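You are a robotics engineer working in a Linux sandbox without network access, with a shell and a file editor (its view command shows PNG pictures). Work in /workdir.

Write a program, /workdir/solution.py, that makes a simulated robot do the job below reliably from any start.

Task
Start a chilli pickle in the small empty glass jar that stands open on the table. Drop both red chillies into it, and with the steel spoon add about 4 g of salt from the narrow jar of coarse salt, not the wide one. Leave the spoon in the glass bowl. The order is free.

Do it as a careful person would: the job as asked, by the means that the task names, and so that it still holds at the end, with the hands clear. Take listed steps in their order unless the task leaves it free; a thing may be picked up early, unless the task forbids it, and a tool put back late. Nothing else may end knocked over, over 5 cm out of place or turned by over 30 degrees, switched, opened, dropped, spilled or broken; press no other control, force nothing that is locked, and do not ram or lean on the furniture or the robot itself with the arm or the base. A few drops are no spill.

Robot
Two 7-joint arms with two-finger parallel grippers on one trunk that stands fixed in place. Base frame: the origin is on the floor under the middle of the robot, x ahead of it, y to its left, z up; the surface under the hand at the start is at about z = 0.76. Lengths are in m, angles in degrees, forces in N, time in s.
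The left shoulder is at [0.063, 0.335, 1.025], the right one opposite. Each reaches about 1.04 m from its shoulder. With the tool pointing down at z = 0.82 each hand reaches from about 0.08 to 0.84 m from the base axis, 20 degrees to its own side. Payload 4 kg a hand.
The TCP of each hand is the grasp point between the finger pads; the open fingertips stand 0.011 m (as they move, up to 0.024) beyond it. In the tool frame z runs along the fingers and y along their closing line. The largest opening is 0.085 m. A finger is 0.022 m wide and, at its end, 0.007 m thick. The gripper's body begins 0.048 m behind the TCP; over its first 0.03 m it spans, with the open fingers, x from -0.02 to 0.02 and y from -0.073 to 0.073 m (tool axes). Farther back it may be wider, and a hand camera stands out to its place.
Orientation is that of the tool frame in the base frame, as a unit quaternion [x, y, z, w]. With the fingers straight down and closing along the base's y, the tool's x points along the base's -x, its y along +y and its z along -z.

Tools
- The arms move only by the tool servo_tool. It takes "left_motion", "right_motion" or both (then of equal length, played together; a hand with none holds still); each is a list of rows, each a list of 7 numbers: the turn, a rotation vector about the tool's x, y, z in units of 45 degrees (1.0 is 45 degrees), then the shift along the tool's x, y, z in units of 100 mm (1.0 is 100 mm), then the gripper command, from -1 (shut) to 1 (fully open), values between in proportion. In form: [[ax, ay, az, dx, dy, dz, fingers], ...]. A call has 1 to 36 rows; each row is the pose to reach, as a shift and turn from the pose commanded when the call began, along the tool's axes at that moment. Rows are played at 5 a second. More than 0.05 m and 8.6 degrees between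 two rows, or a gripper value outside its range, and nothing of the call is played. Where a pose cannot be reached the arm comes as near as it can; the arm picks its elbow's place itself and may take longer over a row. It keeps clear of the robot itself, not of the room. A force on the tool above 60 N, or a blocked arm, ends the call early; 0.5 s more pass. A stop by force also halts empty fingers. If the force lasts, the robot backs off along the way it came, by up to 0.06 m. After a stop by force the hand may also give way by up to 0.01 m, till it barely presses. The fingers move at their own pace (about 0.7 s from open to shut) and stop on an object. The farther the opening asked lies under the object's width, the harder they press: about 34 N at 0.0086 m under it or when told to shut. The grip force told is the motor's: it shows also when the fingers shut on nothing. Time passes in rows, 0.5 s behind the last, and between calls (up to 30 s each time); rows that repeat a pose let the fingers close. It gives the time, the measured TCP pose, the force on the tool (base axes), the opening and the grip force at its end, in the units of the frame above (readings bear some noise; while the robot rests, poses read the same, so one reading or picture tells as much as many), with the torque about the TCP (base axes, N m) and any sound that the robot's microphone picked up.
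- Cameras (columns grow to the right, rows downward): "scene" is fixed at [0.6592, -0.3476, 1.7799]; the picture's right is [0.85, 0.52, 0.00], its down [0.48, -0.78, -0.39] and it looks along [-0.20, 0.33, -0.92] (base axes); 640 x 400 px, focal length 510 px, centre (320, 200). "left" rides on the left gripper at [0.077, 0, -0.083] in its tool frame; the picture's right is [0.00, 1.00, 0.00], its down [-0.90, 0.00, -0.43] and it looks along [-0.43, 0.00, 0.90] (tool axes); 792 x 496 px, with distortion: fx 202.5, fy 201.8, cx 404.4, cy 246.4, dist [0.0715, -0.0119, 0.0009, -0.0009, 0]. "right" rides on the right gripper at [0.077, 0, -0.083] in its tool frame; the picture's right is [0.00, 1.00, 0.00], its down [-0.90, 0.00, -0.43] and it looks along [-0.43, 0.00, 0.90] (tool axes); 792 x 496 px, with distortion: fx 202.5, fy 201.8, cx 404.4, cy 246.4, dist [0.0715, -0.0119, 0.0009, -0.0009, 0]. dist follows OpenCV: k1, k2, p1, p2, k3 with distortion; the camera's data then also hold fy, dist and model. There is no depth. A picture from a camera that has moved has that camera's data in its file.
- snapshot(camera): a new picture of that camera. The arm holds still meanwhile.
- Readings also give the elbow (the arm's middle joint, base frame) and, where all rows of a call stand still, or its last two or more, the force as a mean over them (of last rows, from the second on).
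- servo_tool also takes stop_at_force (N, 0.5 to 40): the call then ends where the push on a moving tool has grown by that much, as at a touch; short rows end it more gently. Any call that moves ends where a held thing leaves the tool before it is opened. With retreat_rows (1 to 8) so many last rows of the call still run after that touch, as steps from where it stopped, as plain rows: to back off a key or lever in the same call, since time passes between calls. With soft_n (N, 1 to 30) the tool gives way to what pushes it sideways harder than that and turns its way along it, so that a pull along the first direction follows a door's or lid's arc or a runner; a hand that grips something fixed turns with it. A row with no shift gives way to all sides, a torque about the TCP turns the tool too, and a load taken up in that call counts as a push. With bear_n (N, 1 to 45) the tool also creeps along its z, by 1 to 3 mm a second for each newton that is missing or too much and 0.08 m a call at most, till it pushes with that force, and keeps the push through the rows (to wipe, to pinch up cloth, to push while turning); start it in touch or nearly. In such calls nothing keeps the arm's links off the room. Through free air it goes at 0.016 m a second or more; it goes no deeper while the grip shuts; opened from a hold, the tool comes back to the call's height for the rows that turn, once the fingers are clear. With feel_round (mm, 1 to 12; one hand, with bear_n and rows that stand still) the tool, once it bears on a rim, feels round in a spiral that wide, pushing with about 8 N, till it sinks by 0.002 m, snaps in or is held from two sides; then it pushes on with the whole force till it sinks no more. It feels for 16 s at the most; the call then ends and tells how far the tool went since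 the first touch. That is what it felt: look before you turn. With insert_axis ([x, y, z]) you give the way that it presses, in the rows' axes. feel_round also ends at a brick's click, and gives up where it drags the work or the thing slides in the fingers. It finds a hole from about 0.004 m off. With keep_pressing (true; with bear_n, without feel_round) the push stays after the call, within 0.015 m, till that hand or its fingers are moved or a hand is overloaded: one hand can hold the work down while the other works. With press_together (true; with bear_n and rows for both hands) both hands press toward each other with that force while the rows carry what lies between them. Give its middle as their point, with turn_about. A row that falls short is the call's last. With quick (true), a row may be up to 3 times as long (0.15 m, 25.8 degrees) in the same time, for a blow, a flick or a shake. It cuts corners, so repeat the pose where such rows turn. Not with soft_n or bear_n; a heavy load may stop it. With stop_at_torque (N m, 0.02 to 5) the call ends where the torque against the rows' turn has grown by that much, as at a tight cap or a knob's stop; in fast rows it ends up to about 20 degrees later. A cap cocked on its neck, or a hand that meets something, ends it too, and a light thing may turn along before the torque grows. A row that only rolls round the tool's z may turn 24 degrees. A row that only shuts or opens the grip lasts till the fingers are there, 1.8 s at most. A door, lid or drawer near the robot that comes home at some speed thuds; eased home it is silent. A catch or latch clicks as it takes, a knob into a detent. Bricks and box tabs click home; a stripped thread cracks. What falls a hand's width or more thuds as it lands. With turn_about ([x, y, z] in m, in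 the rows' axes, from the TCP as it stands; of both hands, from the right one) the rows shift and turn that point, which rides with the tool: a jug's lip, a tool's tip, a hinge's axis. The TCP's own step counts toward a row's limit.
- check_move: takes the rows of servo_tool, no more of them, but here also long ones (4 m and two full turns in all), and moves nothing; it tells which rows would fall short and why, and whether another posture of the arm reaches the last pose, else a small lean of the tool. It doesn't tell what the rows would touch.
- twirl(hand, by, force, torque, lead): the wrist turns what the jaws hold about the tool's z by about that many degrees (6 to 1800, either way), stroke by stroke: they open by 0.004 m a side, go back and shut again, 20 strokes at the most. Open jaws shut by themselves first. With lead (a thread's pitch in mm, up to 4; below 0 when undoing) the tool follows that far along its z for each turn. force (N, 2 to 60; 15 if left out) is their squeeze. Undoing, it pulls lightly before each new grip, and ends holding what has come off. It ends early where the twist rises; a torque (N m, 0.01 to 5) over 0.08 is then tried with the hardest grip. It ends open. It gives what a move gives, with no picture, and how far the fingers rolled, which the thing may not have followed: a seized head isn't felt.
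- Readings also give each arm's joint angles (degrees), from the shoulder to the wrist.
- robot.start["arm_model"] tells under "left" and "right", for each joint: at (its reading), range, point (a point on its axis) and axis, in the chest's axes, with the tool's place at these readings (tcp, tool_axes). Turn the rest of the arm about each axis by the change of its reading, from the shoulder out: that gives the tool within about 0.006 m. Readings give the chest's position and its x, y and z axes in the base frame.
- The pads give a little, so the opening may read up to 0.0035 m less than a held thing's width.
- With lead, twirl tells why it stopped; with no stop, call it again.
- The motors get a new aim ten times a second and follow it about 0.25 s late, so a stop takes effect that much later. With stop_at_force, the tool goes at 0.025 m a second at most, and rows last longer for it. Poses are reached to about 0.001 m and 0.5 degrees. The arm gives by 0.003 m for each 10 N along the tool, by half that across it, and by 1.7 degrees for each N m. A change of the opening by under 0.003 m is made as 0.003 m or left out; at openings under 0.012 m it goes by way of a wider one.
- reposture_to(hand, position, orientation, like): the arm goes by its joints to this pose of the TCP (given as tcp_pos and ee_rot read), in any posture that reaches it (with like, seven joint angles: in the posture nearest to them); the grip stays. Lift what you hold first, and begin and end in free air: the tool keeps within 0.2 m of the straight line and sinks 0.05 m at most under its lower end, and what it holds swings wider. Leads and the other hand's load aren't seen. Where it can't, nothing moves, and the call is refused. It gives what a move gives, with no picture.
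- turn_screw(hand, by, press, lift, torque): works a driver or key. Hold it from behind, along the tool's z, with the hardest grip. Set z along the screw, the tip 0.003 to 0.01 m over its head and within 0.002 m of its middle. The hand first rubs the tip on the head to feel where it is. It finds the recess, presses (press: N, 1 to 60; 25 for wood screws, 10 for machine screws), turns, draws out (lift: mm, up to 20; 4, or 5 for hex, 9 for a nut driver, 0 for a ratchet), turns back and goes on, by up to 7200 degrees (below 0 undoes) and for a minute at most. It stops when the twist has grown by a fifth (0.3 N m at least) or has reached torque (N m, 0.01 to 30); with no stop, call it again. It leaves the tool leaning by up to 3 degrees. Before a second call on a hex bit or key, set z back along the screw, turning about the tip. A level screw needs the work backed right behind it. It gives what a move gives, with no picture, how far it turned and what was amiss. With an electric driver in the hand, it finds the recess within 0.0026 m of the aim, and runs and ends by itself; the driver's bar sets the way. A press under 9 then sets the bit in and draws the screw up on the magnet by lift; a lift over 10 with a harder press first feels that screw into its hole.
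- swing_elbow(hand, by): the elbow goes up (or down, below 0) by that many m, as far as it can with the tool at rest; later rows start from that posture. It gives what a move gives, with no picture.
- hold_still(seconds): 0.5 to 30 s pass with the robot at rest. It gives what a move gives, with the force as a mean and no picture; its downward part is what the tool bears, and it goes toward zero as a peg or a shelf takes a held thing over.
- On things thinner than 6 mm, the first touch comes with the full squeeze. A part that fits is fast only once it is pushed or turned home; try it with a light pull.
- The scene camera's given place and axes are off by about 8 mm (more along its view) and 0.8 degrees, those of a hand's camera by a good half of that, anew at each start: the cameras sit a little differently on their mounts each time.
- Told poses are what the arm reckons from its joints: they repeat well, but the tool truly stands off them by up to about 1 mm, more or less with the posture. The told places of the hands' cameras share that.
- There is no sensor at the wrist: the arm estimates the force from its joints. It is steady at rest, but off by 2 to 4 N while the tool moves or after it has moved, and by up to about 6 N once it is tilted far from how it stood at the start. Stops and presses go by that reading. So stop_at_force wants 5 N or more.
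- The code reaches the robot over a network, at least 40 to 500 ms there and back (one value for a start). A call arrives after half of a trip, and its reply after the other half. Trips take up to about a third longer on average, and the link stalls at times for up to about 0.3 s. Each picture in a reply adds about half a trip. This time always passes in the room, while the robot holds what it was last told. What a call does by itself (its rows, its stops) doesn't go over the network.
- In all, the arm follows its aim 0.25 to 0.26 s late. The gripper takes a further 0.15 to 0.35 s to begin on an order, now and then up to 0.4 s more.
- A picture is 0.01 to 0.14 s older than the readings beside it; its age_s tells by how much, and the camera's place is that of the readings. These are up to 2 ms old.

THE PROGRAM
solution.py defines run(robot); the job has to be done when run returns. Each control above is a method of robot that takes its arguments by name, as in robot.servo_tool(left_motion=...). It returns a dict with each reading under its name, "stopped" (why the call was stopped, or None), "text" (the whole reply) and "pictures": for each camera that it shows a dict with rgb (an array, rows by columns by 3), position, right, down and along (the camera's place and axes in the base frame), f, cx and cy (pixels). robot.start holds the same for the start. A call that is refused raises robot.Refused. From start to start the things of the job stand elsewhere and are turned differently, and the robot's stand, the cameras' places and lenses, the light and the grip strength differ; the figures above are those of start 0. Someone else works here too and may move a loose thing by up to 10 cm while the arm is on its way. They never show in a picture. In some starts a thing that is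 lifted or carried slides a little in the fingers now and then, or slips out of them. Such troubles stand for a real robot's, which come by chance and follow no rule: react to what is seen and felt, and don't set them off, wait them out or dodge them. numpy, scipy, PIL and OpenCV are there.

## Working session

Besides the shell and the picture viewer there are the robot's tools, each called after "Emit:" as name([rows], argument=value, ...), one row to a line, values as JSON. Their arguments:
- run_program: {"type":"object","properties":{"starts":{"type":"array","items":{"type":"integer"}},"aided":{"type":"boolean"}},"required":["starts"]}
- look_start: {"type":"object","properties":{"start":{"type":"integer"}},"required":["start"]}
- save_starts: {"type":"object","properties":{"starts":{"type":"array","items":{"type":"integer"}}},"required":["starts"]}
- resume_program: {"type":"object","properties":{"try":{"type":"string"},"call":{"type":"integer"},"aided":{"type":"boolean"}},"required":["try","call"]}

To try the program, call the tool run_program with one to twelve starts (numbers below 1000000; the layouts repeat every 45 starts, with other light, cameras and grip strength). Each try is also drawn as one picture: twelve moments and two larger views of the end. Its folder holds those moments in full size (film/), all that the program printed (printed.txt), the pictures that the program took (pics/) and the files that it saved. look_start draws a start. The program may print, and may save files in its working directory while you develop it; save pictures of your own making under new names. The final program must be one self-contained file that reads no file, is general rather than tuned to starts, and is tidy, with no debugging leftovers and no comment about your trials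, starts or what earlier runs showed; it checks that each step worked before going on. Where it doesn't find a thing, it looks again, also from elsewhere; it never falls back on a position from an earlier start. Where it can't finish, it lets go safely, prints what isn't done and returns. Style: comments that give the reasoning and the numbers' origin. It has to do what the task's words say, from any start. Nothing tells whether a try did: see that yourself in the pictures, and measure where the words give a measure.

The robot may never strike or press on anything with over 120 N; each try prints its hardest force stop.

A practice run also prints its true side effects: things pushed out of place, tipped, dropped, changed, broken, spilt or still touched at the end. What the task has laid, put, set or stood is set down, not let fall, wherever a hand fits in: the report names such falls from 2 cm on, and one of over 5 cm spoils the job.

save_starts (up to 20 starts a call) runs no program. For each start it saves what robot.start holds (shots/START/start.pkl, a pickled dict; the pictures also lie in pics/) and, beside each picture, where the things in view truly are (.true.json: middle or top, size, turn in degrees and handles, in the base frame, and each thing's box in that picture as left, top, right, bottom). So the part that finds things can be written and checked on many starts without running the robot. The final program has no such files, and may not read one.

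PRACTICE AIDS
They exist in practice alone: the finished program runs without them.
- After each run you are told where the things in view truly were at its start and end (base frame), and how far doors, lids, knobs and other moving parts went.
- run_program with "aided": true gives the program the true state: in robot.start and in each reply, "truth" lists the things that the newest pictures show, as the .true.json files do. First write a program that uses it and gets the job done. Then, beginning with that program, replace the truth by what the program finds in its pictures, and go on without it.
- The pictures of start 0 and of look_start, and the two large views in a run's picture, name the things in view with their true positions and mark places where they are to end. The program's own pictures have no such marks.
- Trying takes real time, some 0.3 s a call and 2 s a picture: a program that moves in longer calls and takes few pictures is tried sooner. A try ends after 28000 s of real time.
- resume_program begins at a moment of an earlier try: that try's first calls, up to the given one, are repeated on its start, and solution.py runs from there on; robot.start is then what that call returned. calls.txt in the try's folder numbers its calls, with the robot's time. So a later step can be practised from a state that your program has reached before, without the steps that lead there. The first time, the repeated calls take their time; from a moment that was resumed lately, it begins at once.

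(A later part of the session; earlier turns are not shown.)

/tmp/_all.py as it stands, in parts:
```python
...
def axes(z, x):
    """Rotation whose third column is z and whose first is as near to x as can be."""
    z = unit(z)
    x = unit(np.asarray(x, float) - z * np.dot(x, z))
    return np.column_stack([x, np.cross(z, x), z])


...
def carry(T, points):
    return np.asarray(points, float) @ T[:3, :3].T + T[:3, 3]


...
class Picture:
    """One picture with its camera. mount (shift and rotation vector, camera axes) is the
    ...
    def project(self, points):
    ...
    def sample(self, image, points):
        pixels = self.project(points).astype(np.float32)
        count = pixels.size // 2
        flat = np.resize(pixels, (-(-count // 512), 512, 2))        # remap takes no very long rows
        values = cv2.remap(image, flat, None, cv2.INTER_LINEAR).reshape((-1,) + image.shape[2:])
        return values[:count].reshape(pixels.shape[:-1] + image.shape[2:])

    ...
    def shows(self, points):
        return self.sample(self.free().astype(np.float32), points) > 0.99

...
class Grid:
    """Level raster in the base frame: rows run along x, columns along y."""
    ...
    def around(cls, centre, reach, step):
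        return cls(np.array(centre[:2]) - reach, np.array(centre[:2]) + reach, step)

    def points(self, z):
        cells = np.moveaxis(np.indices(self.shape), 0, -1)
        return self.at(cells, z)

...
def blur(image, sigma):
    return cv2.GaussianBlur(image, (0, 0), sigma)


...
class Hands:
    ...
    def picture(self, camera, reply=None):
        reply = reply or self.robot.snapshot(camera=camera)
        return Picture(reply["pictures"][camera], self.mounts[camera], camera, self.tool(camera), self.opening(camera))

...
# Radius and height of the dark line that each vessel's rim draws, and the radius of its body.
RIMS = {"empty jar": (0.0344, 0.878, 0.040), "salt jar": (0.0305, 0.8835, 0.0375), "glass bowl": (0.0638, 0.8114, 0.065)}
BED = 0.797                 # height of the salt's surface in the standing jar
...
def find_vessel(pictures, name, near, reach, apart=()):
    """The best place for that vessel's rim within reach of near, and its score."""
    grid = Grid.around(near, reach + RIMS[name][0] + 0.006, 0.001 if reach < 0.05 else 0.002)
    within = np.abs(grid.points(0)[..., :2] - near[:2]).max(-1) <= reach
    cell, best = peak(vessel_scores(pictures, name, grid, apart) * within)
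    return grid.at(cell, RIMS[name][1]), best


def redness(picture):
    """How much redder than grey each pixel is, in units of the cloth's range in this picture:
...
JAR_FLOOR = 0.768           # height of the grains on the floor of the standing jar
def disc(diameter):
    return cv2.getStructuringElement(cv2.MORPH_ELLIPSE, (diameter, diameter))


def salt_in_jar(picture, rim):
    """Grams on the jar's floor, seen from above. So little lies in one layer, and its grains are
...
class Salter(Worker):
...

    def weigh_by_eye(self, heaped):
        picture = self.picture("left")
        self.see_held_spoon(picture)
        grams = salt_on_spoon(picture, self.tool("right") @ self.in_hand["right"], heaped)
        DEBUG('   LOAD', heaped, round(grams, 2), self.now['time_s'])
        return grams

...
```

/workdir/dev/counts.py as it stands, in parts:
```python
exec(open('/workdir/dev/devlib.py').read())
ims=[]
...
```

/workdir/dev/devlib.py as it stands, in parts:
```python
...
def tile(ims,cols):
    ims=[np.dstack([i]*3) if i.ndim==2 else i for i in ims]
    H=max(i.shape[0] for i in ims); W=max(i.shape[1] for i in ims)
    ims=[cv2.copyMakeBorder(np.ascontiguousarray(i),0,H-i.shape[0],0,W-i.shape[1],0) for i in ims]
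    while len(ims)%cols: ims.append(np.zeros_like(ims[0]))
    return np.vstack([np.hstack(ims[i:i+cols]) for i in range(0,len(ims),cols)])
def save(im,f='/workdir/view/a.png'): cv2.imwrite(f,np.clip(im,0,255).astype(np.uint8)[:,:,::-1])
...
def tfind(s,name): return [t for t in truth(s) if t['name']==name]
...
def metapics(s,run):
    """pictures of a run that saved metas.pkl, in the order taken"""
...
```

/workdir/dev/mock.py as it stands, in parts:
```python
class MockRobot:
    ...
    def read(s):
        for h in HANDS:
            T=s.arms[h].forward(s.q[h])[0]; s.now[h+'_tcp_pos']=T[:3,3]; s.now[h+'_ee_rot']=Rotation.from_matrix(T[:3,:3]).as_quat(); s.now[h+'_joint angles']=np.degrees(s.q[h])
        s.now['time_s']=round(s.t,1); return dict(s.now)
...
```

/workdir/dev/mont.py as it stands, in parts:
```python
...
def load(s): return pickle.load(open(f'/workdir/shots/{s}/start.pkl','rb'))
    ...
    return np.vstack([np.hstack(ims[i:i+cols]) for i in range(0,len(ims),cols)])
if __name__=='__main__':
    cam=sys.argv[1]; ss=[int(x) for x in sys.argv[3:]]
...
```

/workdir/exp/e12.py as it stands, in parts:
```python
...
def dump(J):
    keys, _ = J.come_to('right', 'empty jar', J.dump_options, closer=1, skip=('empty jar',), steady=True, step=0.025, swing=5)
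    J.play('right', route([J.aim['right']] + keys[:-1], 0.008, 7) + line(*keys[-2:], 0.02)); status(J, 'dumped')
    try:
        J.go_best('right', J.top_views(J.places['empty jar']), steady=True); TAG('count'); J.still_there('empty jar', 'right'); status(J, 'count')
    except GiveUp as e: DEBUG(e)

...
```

View /workdir/view/a.png

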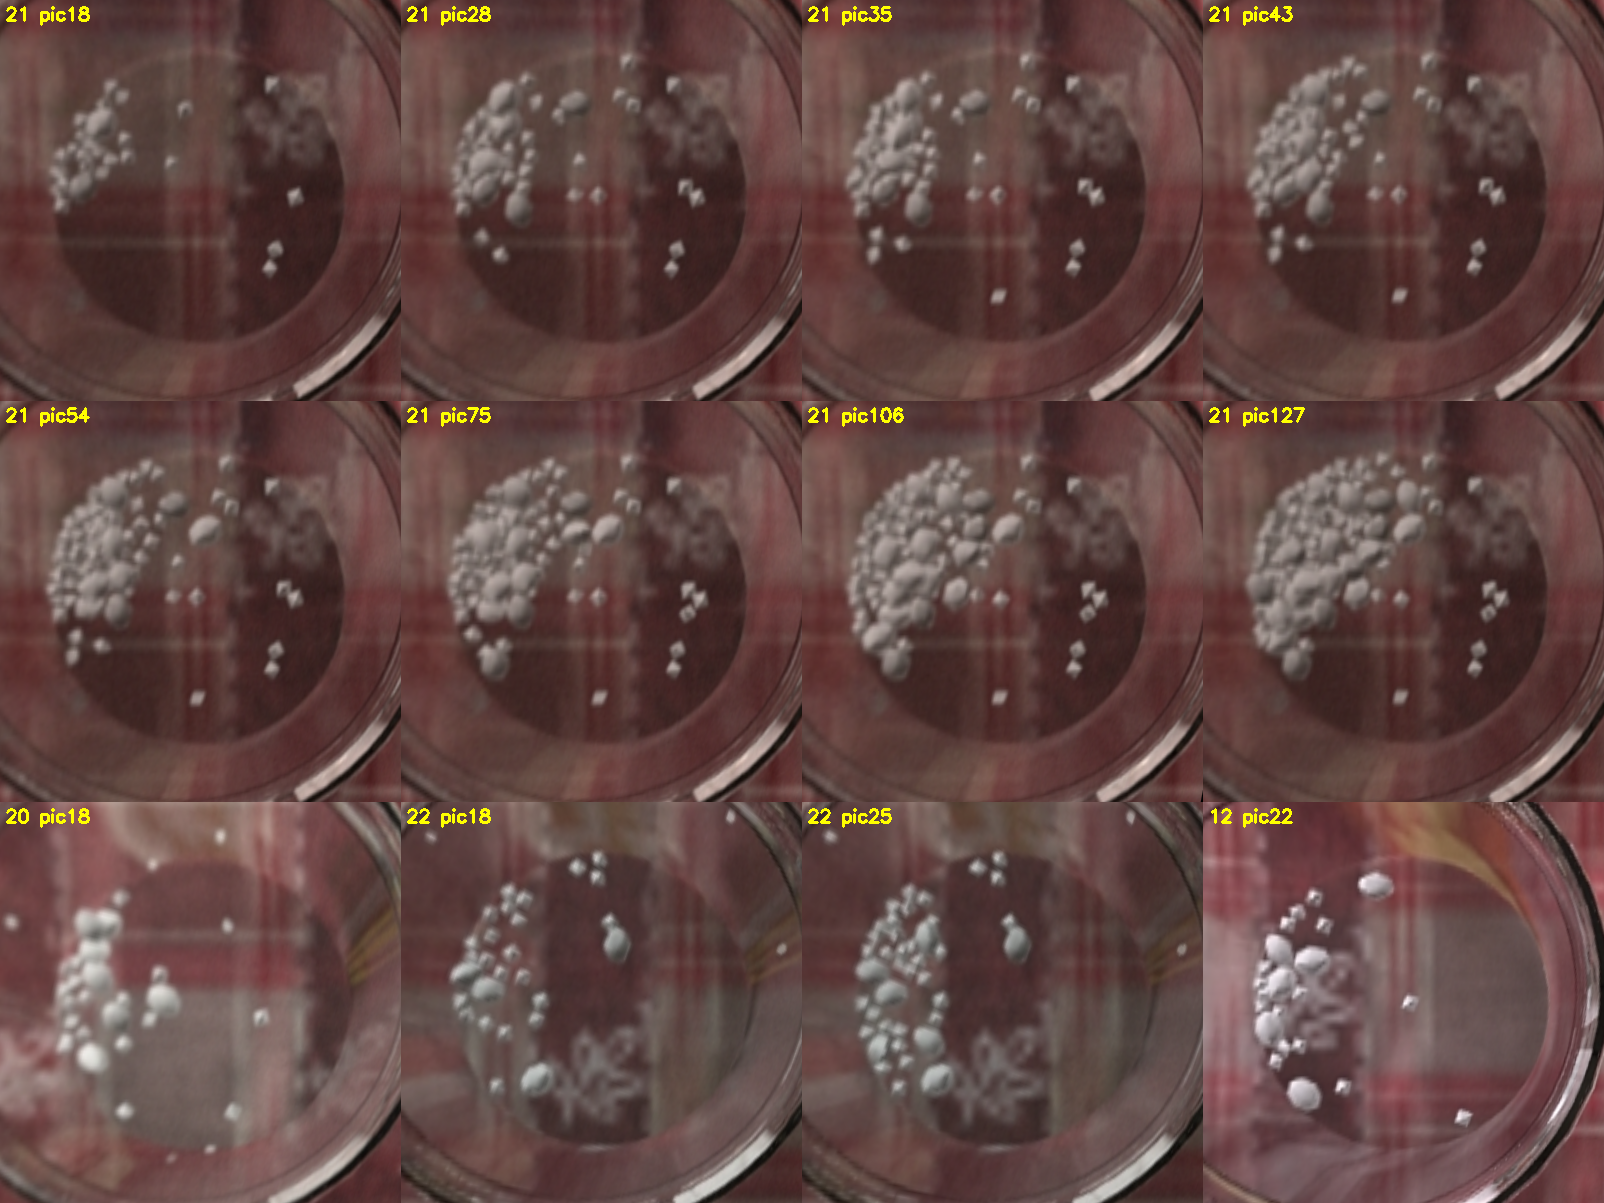

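```bash
cd /workdir && cat > /tmp/v.py <<'E'
exec(open('/workdir/dev/devlib.py').read())
ims=[]
for s in (20,22):
    P=metapics(s,'019')
    c0=np.array(tfind(s,'empty jar')[0]['centre'])
    sel=[p for p in P if p.k>=16 and p.shows(np.array([[*c0[:2],0.762]]))[0] and np.linalg.norm(p.eye-c0)<0.33]
    print([(p.k,p.tag) for p in sel])
    sel=[sel[i] for i in np.linspace(0,len(sel)-1,6).astype(int)]
    sel[1]=[p for p in P if p.tag=='count'][0]
    for p in sel:
        g=Grid.around(c0,0.1,0.0004); im=p.sample(p.rgb,g.points(0.762))
        im=np.ascontiguousarray(np.clip(im[::-1,::-1]*1.3,0,255).astype(np.uint8)); cv2.putText(im,'%s pic%d %s'%(s,p.k,p.tag),(5,20),0,0.6,(255,255,0),2); ims.append(im)
save(tile(ims,3))
E
python3 /tmp/v.py
```

```text
[(17, ''), (18, 'count'), (24, ''), (28, 'dropped'), (36, 'dropped'), (37, ''), (38, 'dropped'), (39, ''), (40, 'dropped'), (41, ''), (42, '')]
[(17, ''), (18, 'count'), (20, ''), (21, ''), (22, ''), (24, ''), (25, 'count'), (35, 'dropped'), (39, 'dropped')]
```

View /workdir/view/a.png

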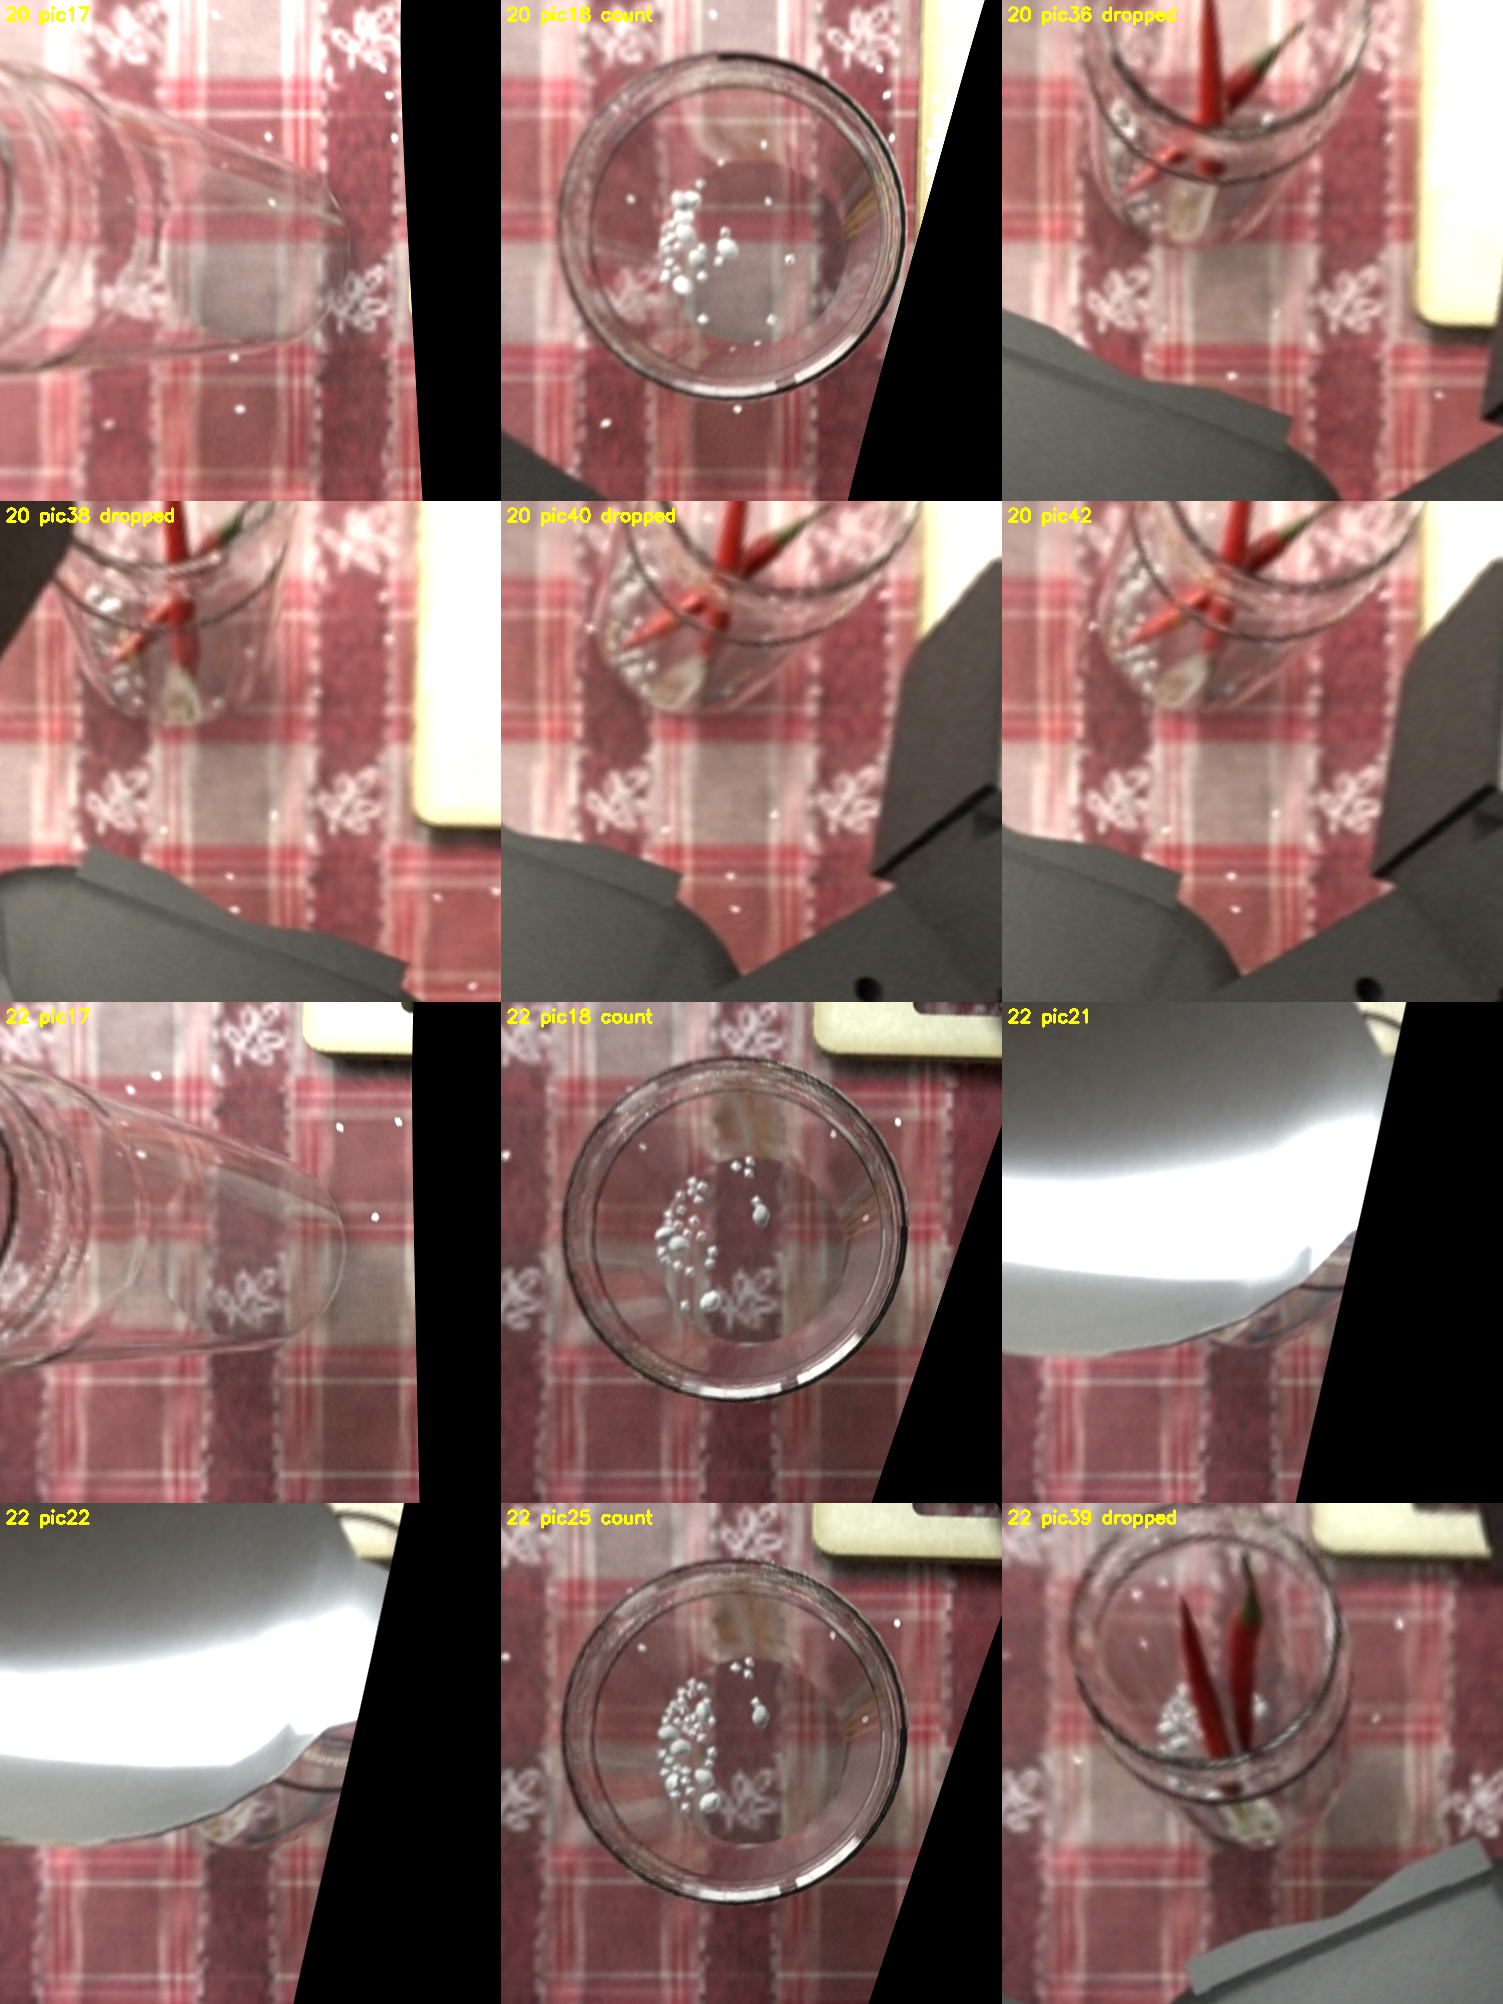

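```bash
cd /workdir && cat > dev/loads.py <<'E'
exec(open('/workdir/dev/devlib.py').read())
DEBUG=None
def loadpics(run,s,dumped=True):
    P=metapics(int(s),run); out=[]
    for i,p in enumerate(P):
        if p.m['chain'][0]=='weigh_by_eye':
            nxt=P[i+1] if i+1<len(P) else None
            p.dumped = nxt is not None and nxt.m['chain'][0]!='weigh_by_eye'
            p.spoon=p.m['tools']['right']@(nxt.m['in_hand']['right'] if nxt else p.m['in_hand']['right'])
            if p.dumped or not dumped: out.append(p)
    return out
def flat(p,cell=0.15,n=(400,300)):
    middle = carry(p.spoon, (-0.005, 0, 0.145)); facing = axes(middle - p.eye, p.spoon[:3, 2])
    points = middle + (np.moveaxis(np.indices(n), 0, -1) - [n[0]/2, n[1]/2]) @ facing[:, :2].T * cell / 1000
    px=p.project(points).astype(np.float32)
    return cv2.remap(p.rgb,px,None,cv2.INTER_CUBIC)
if __name__=='__main__':
    ims=[]
    for a in sys.argv[2:]:
        run,s,*ks=a.split(':')
        for p in loadpics(run,s,not ks):
            if ks and str(p.k) not in ks: continue
            im=flat(p).astype(np.float32); g=im[100:330,60:240].mean(2); lo,hi=np.percentile(g,[1,99.5])
            im=np.ascontiguousarray(np.clip((im-lo*0.8)/(hi-lo*0.8)*255,0,255).astype(np.uint8))
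            cv2.putText(im,'%s:%s pic%d'%(run,s,p.k),(5,20),0,0.6,(255,255,0),2); ims.append(im)
    save(tile(ims,int(sys.argv[1])))
E
python3 dev/loads.py 6 019:20 019:22 019:12 019:21:15:25:32:40:51:58 018:13 018:14 018:17 018:19
```

```text
(no output)
```

View /workdir/view/a.png

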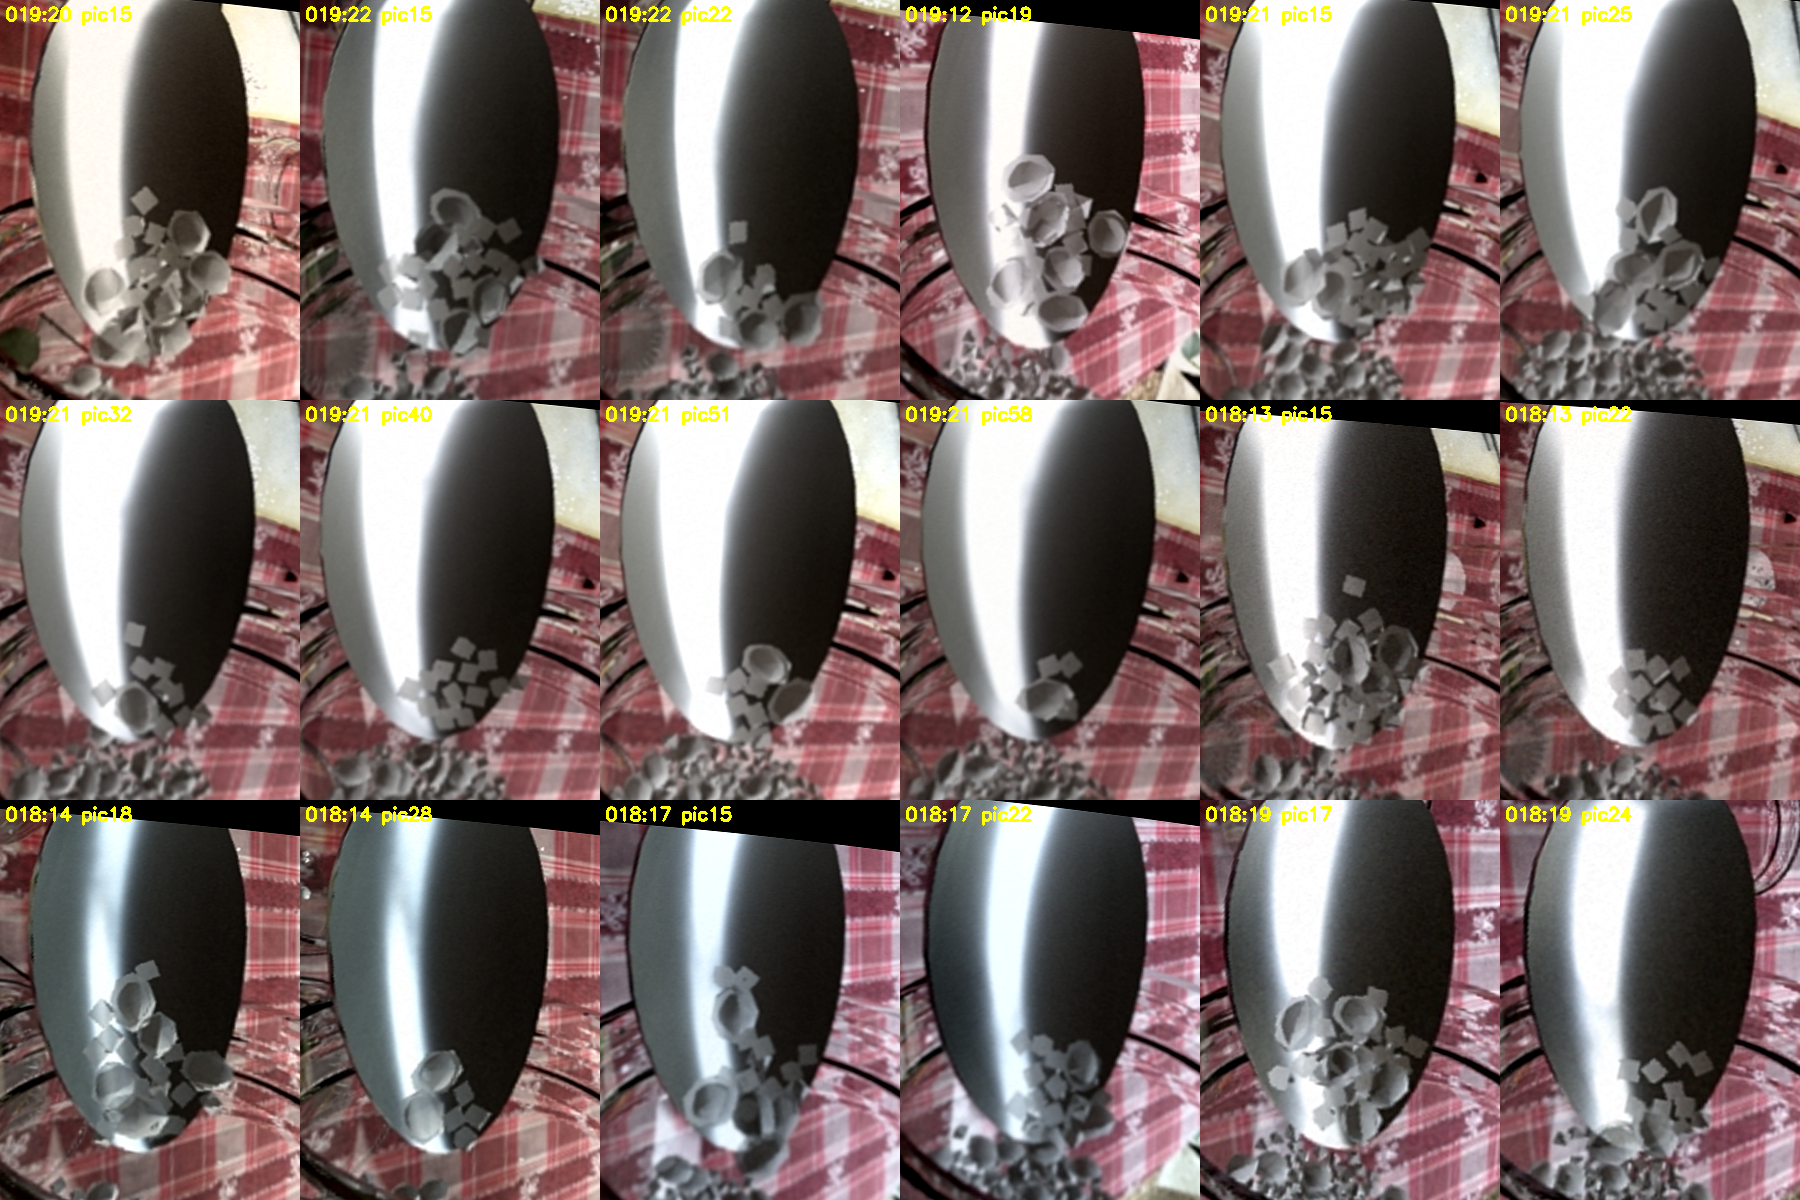

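```bash
cd /workdir && cat > dev/cache_counts.py <<'E'
exec(open('/workdir/dev/devlib.py').read())
DEBUG=None
out=[]
for d in sorted(glob.glob('/workdir/runs/0*_start*')):
    if not os.path.exists(d+'/metas.pkl'): continue
    run,s=os.path.basename(d).split('_start')
    M=pickle.load(open(d+'/metas.pkl','rb'))
    if not any(m['tag']=='count' for m in M): continue
    for p in metapics(int(s),run):
        if p.tag=='count':
            t=[t for t in p.m['truth'] or [] if t['name']=='empty jar']
            c=np.array(t[0]['centre']) if t else p.m['places']['empty jar']
            place,score=find_vessel([p],'empty jar',np.array([*c[:2],0.878]),0.03)
            p.place_=place; p.id='%s:%s:%d'%(run,s,p.k)
            print(p.id,(p.eye-place).round(3),round(score,2),round(salt_in_jar(p,place),2))
            out.append(p.__dict__)
pickle.dump(out,open('/workdir/dev/counts.pkl','wb'))
E
python3 dev/cache_counts.py; ls dev
```

```text
012:3:22 [-0.011 -0.007  0.121] 0.69 0.96
012:3:29 [-0.01  -0.007  0.122] 0.68 4.61
012:5:22 [-0.009 -0.006  0.122] 0.67 0.56
012:5:29 [-0.031 -0.011  0.122] 0.68 6.22
012:7:22 [-0.011 -0.007  0.122] 0.75 0.0
012:7:29 [-0.013 -0.01   0.122] 0.79 5.24
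015:11:18 [-0.008 -0.006  0.121] 0.71 4.93
015:12:21 [-0.009 -0.022  0.122] 0.69 2.96
015:12:22 [-0.009 -0.012  0.121] 0.72 4.58
015:5:36 [0.006 0.018 0.122] 0.6 4.32
017:5:16 [-0.011 -0.008  0.122] 0.71 0.0
017:5:30 [-0.012 -0.008  0.121] 0.72 0.0
018:13:18 [-0.009 -0.011  0.12 ] 0.77 3.41
018:13:25 [-0.01  -0.009  0.121] 0.77 4.04
018:14:22 [ 0.002 -0.045  0.123] 0.63 3.98
018:14:23 [-0.006 -0.018  0.123] 0.69 3.21
018:14:35 [ 0.002 -0.007  0.122] 0.54 4.59
018:17:18 [-0.008 -0.01   0.123] 0.55 2.67
018:17:25 [-0.032 -0.02   0.123] 0.75 3.88
018:17:26 [-0.014 -0.01   0.122] 0.63 5.05
018:19:20 [-0.006 -0.002  0.122] 0.72 3.35
018:19:31 [-0.009 -0.012  0.121] 0.65 5.52
019:12:22 [-0.004 -0.018  0.123] 0.64 3.89
019:20:18 [-0.011 -0.009  0.121] 0.72 3.64
019:21:18 [-0.009 -0.007  0.122] 0.61 1.64
019:21:28 [-0.008 -0.008  0.122] 0.58 2.47
019:21:35 [-0.008 -0.008  0.122] 0.58 2.16
019:21:43 [-0.008 -0.007  0.123] 0.54 1.74
019:21:54 [-0.008 -0.007  0.123] 0.59 2.28
019:21:61 [-0.009 -0.007  0.123] 0.6 2.34
019:21:68 [-0.007 -0.007  0.123] 0.57 2.61
019:21:75 [-0.008 -0.007  0.122] 0.62 2.77
019:21:83 [-0.007 -0.007  0.122] 0.6 2.74
019:21:91 [-0.007 -0.006  0.122] 0.61 2.82
019:21:98 [-0.007 -0.007  0.122] 0.56 3.18
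019:21:106 [-0.007 -0.006  0.122] 0.6 3.07
019:21:113 [-0.007 -0.007  0.122] 0.62 3.3
019:21:120 [-0.007 -0.006  0.122] 0.59 3.34
019:21:127 [-0.007 -0.008  0.121] 0.57 3.49
019:22:18 [-0.009 -0.007  0.122] 0.79 3.06
019:22:25 [-0.008 -0.007  0.121] 0.76 5.14
base.py
build.sh
cache_009_1.pkl
cache_009_18.pkl
cache_009_3.pkl
cache_009_4.pkl
cache_009_5.pkl
cache_009_6.pkl
cache_010_1.pkl
cache_010_4.pkl
cache_010_6.pkl
cache_010_9.pkl
cache_011_1.pkl
cache_011_4.pkl
cache_011_6.pkl
cache_011_9.pkl
cache_012_3.pkl
cache_012_5.pkl
cache_012_7.pkl
cache_012_8.pkl
cache_counts.py
cam.py
counts.pkl
counts.py
crop.py
debug.py
devlib.py
ed.py
exp1.py
kin.py
lib0.py
loads.pkl
loads.py
mock.py
mont.py
mount2.pkl
mt.sh
t.py
truth.py
```

```bash
cd /workdir && cat > dev/cl.py <<'E'
exec(open('/workdir/dev/devlib.py').read())
DEBUG=None
C={}
for d in pickle.load(open('/workdir/dev/counts.pkl','rb')):
    p=Picture.__new__(Picture); p.__dict__.update(d); C[p.id]=p
def floorpic(p,cell=0.00015,r=0.041):
    g=Grid.around(p.place_,r,cell); px=p.project(g.points(0.768)).astype(np.float32)
    im=cv2.remap(p.rgb,px,None,cv2.INTER_LANCZOS4).astype(np.float32)[::-1,::-1]
    im=np.ascontiguousarray(np.clip(im/np.percentile(im[...,0],99.7)*245,0,255).astype(np.uint8)); cv2.putText(im,p.id,(5,20),0,0.6,(255,255,0),2); return im
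E
cat > /tmp/v.py <<'E'
exec(open('/workdir/dev/cl.py').read())
save(tile([floorpic(C[k]) for k in '012:3:22 012:3:29 012:5:22 012:5:29 012:7:29 015:11:18 015:12:22 015:5:36 017:5:16'.split()],3))
E
python3 /tmp/v.py
```

```text
(no output)
```

View /workdir/view/a.png

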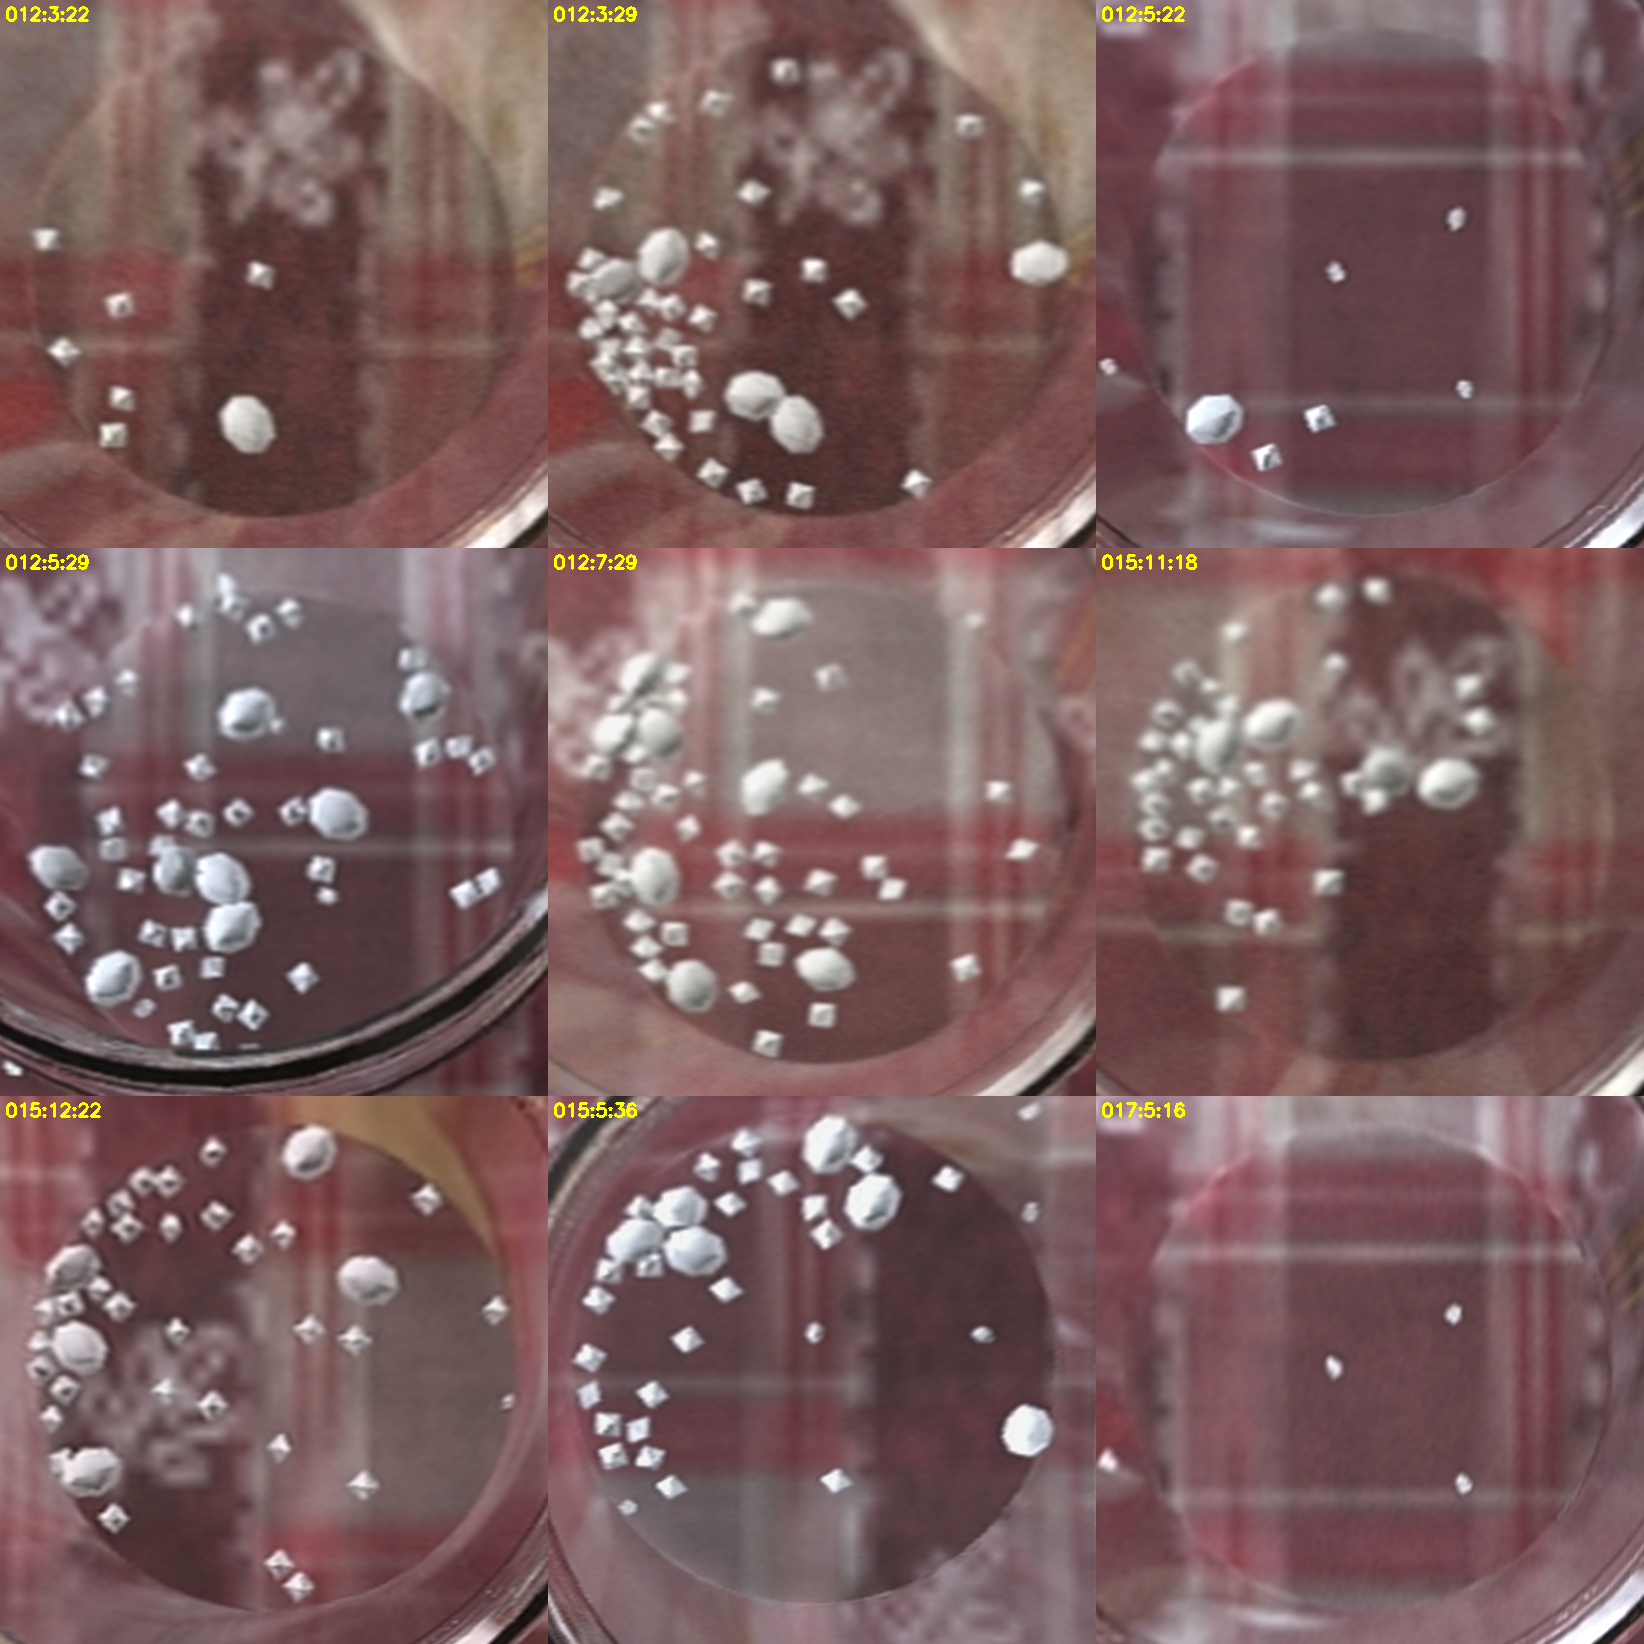

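```bash
cd /workdir && cat > /tmp/v.py <<'E'
exec(open('/workdir/dev/cl.py').read())
save(tile([floorpic(C[k]) for k in '019:12:22 019:20:18 019:21:18 019:21:28 019:22:18 019:22:25 018:19:31 018:17:26 018:13:25'.split()],3))
E
python3 /tmp/v.py
```

```text
(no output)
```

View /workdir/view/a.png

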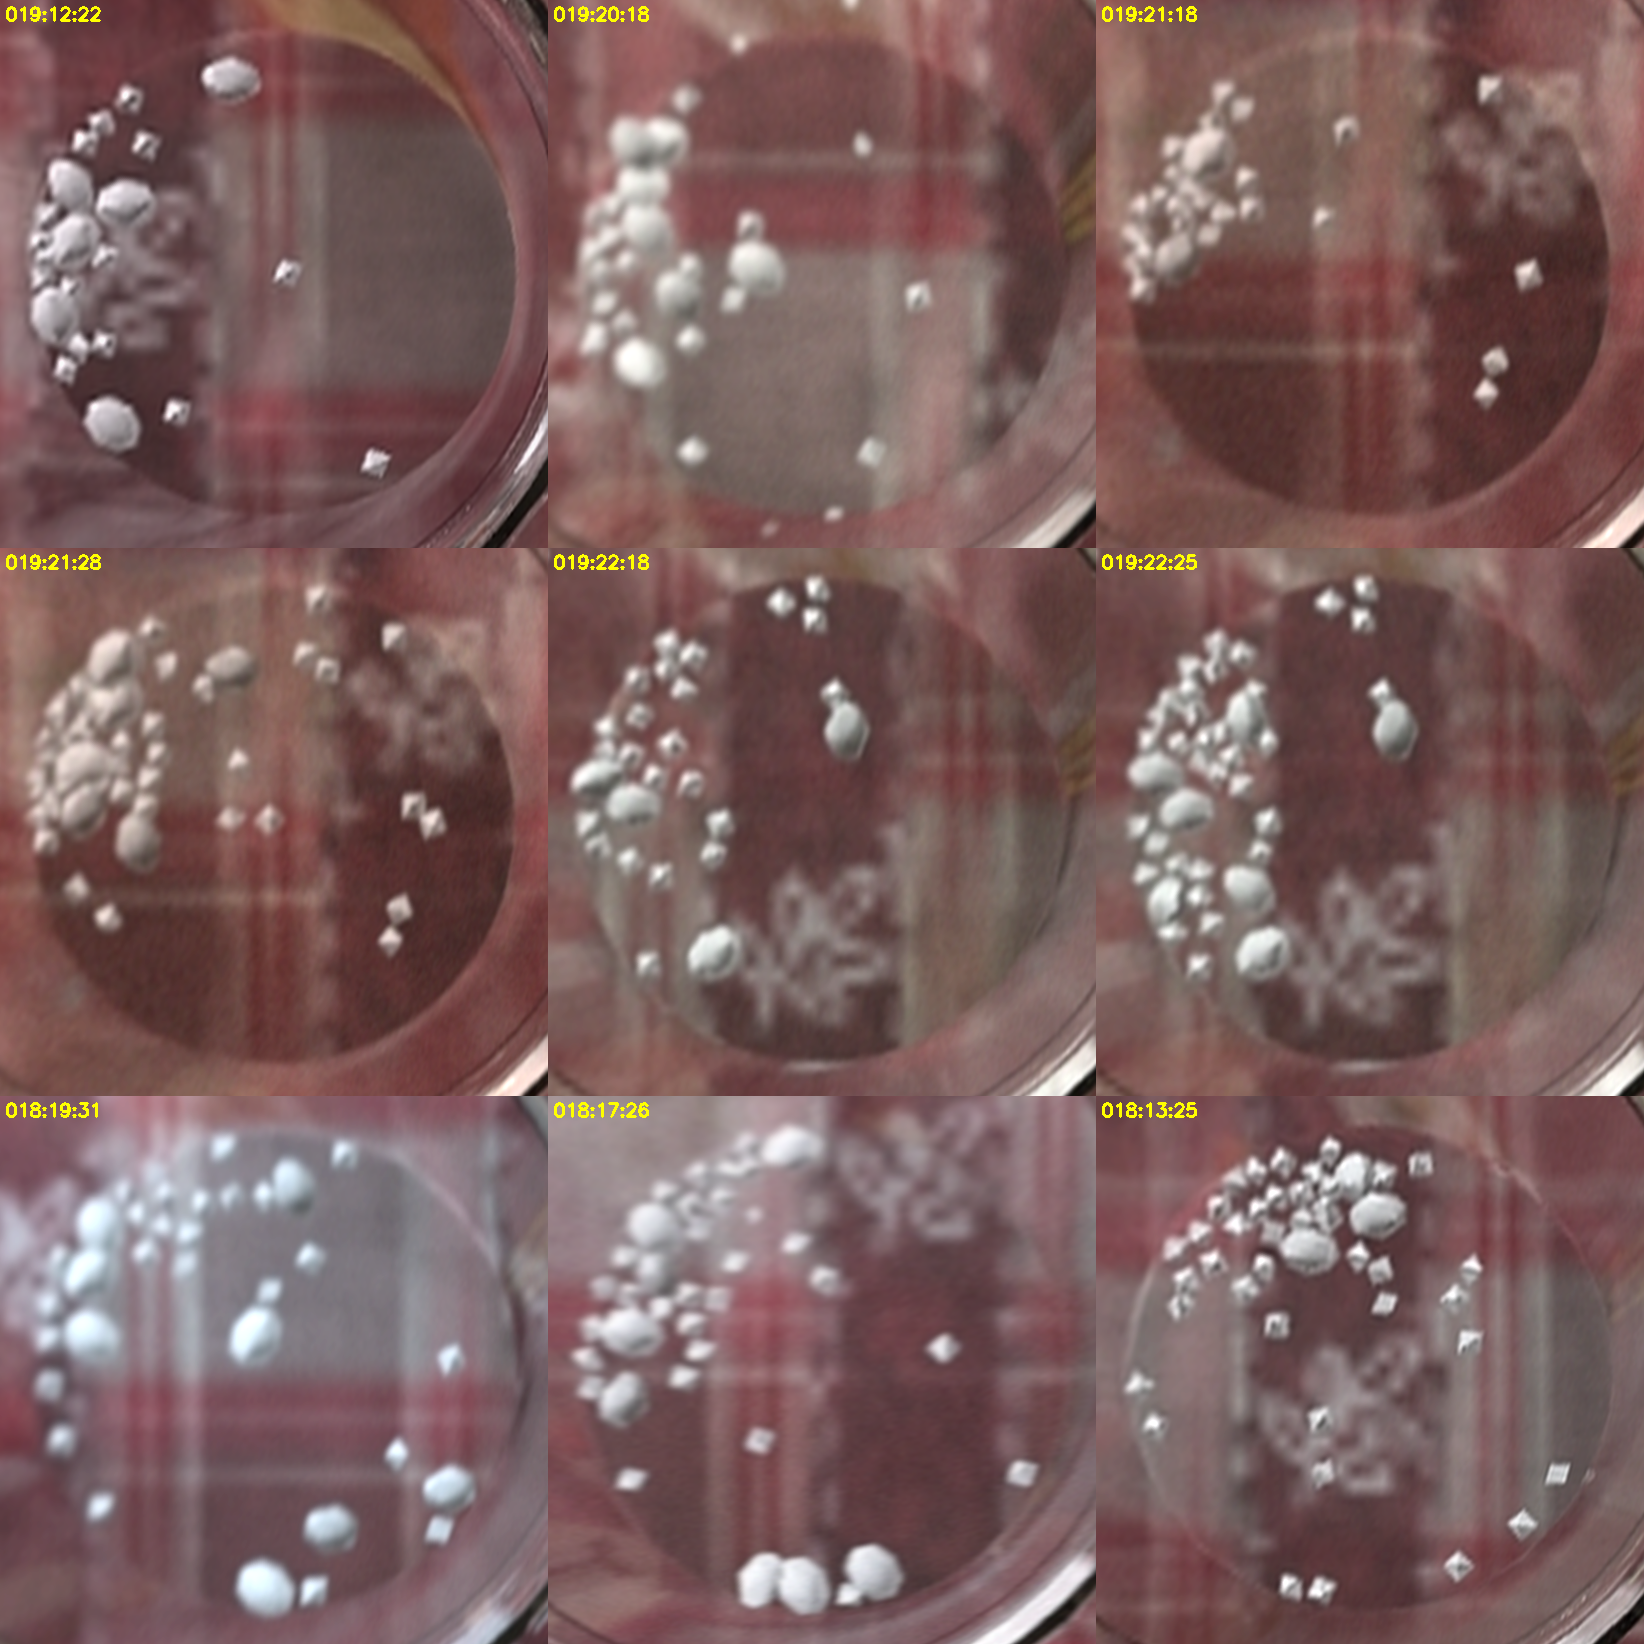

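```bash
cd /workdir && cat >> dev/cl.py <<'E'
LAB={'012:3:22':0.81,'012:3:29':4.53,'012:5:22':0.49,'012:7:22':0,'012:7:29':5.75,'015:11:18':4.2,'015:12:22':4.05,'015:5:36':3.9,'017:5:16':0,'018:13:18':3.39,'018:13:25':4.11,'018:14:23':3.01,'018:14:35':4.03,'018:17:18':2.77,'018:17:26':4.6,'018:19:20':3.3,'018:19:31':4.56,'019:12:22':3.42,'019:20:18':3.67,'019:21:18':2.98,'019:21:28':5.5,'019:21:35':6.5,'019:22:18':3.24,'019:22:25':5.03}
E
cat > /tmp/v.py <<'E'
exec(open('/workdir/dev/cl.py').read())
def est(picture, rim, show=False, a=0.75, t=0.27, sig=40):
    grid = Grid.around(rim, 0.045, 0.00025)
    points = grid.points(JAR_FLOOR)
    floor = np.linalg.norm(points[..., :2] - rim[:2], axis=-1) < 0.0368
    rgb = picture.sample(picture.rgb.astype(np.float32), points)
    bright = np.log(rgb[...,0] + 8)
    red = picture.sample(redness(picture), points)
    over = bright - np.median(bright[floor])
    for _ in range(3):
        salt = (over - a * red > t)
        cloth = np.float32(floor & (cv2.dilate(np.uint8(salt), disc(7)) == 0))
        over = bright - (blur(bright * cloth, sig)+0.02*np.median(bright[cloth>0])) / (blur(cloth, sig) + 0.02)
    f=over - a * red
    picture.f=f; picture.over=over; picture.red=red
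    return f,floor,rgb
ims=[]
for k in ['012:3:29','012:7:29','015:11:18','015:12:22','018:13:25','018:17:26','018:19:31','019:20:18','019:21:18','019:21:28','019:22:25','017:5:16']:
    p=C[k]; f,floor,rgb=est(p,p.place_)
    g=lambda x,lo,hi: np.dstack([np.clip((x-lo)/(hi-lo),0,1)*255]*3)[::-1,::-1][30:-30,30:-30]
    ims+= [g(p.over,-0.3,0.7),g(-p.red,-1,0.5),g(f,-0.3,1.0)]
save(tile(ims,6))
E
python3 /tmp/v.py
```

```text
(no output)
```

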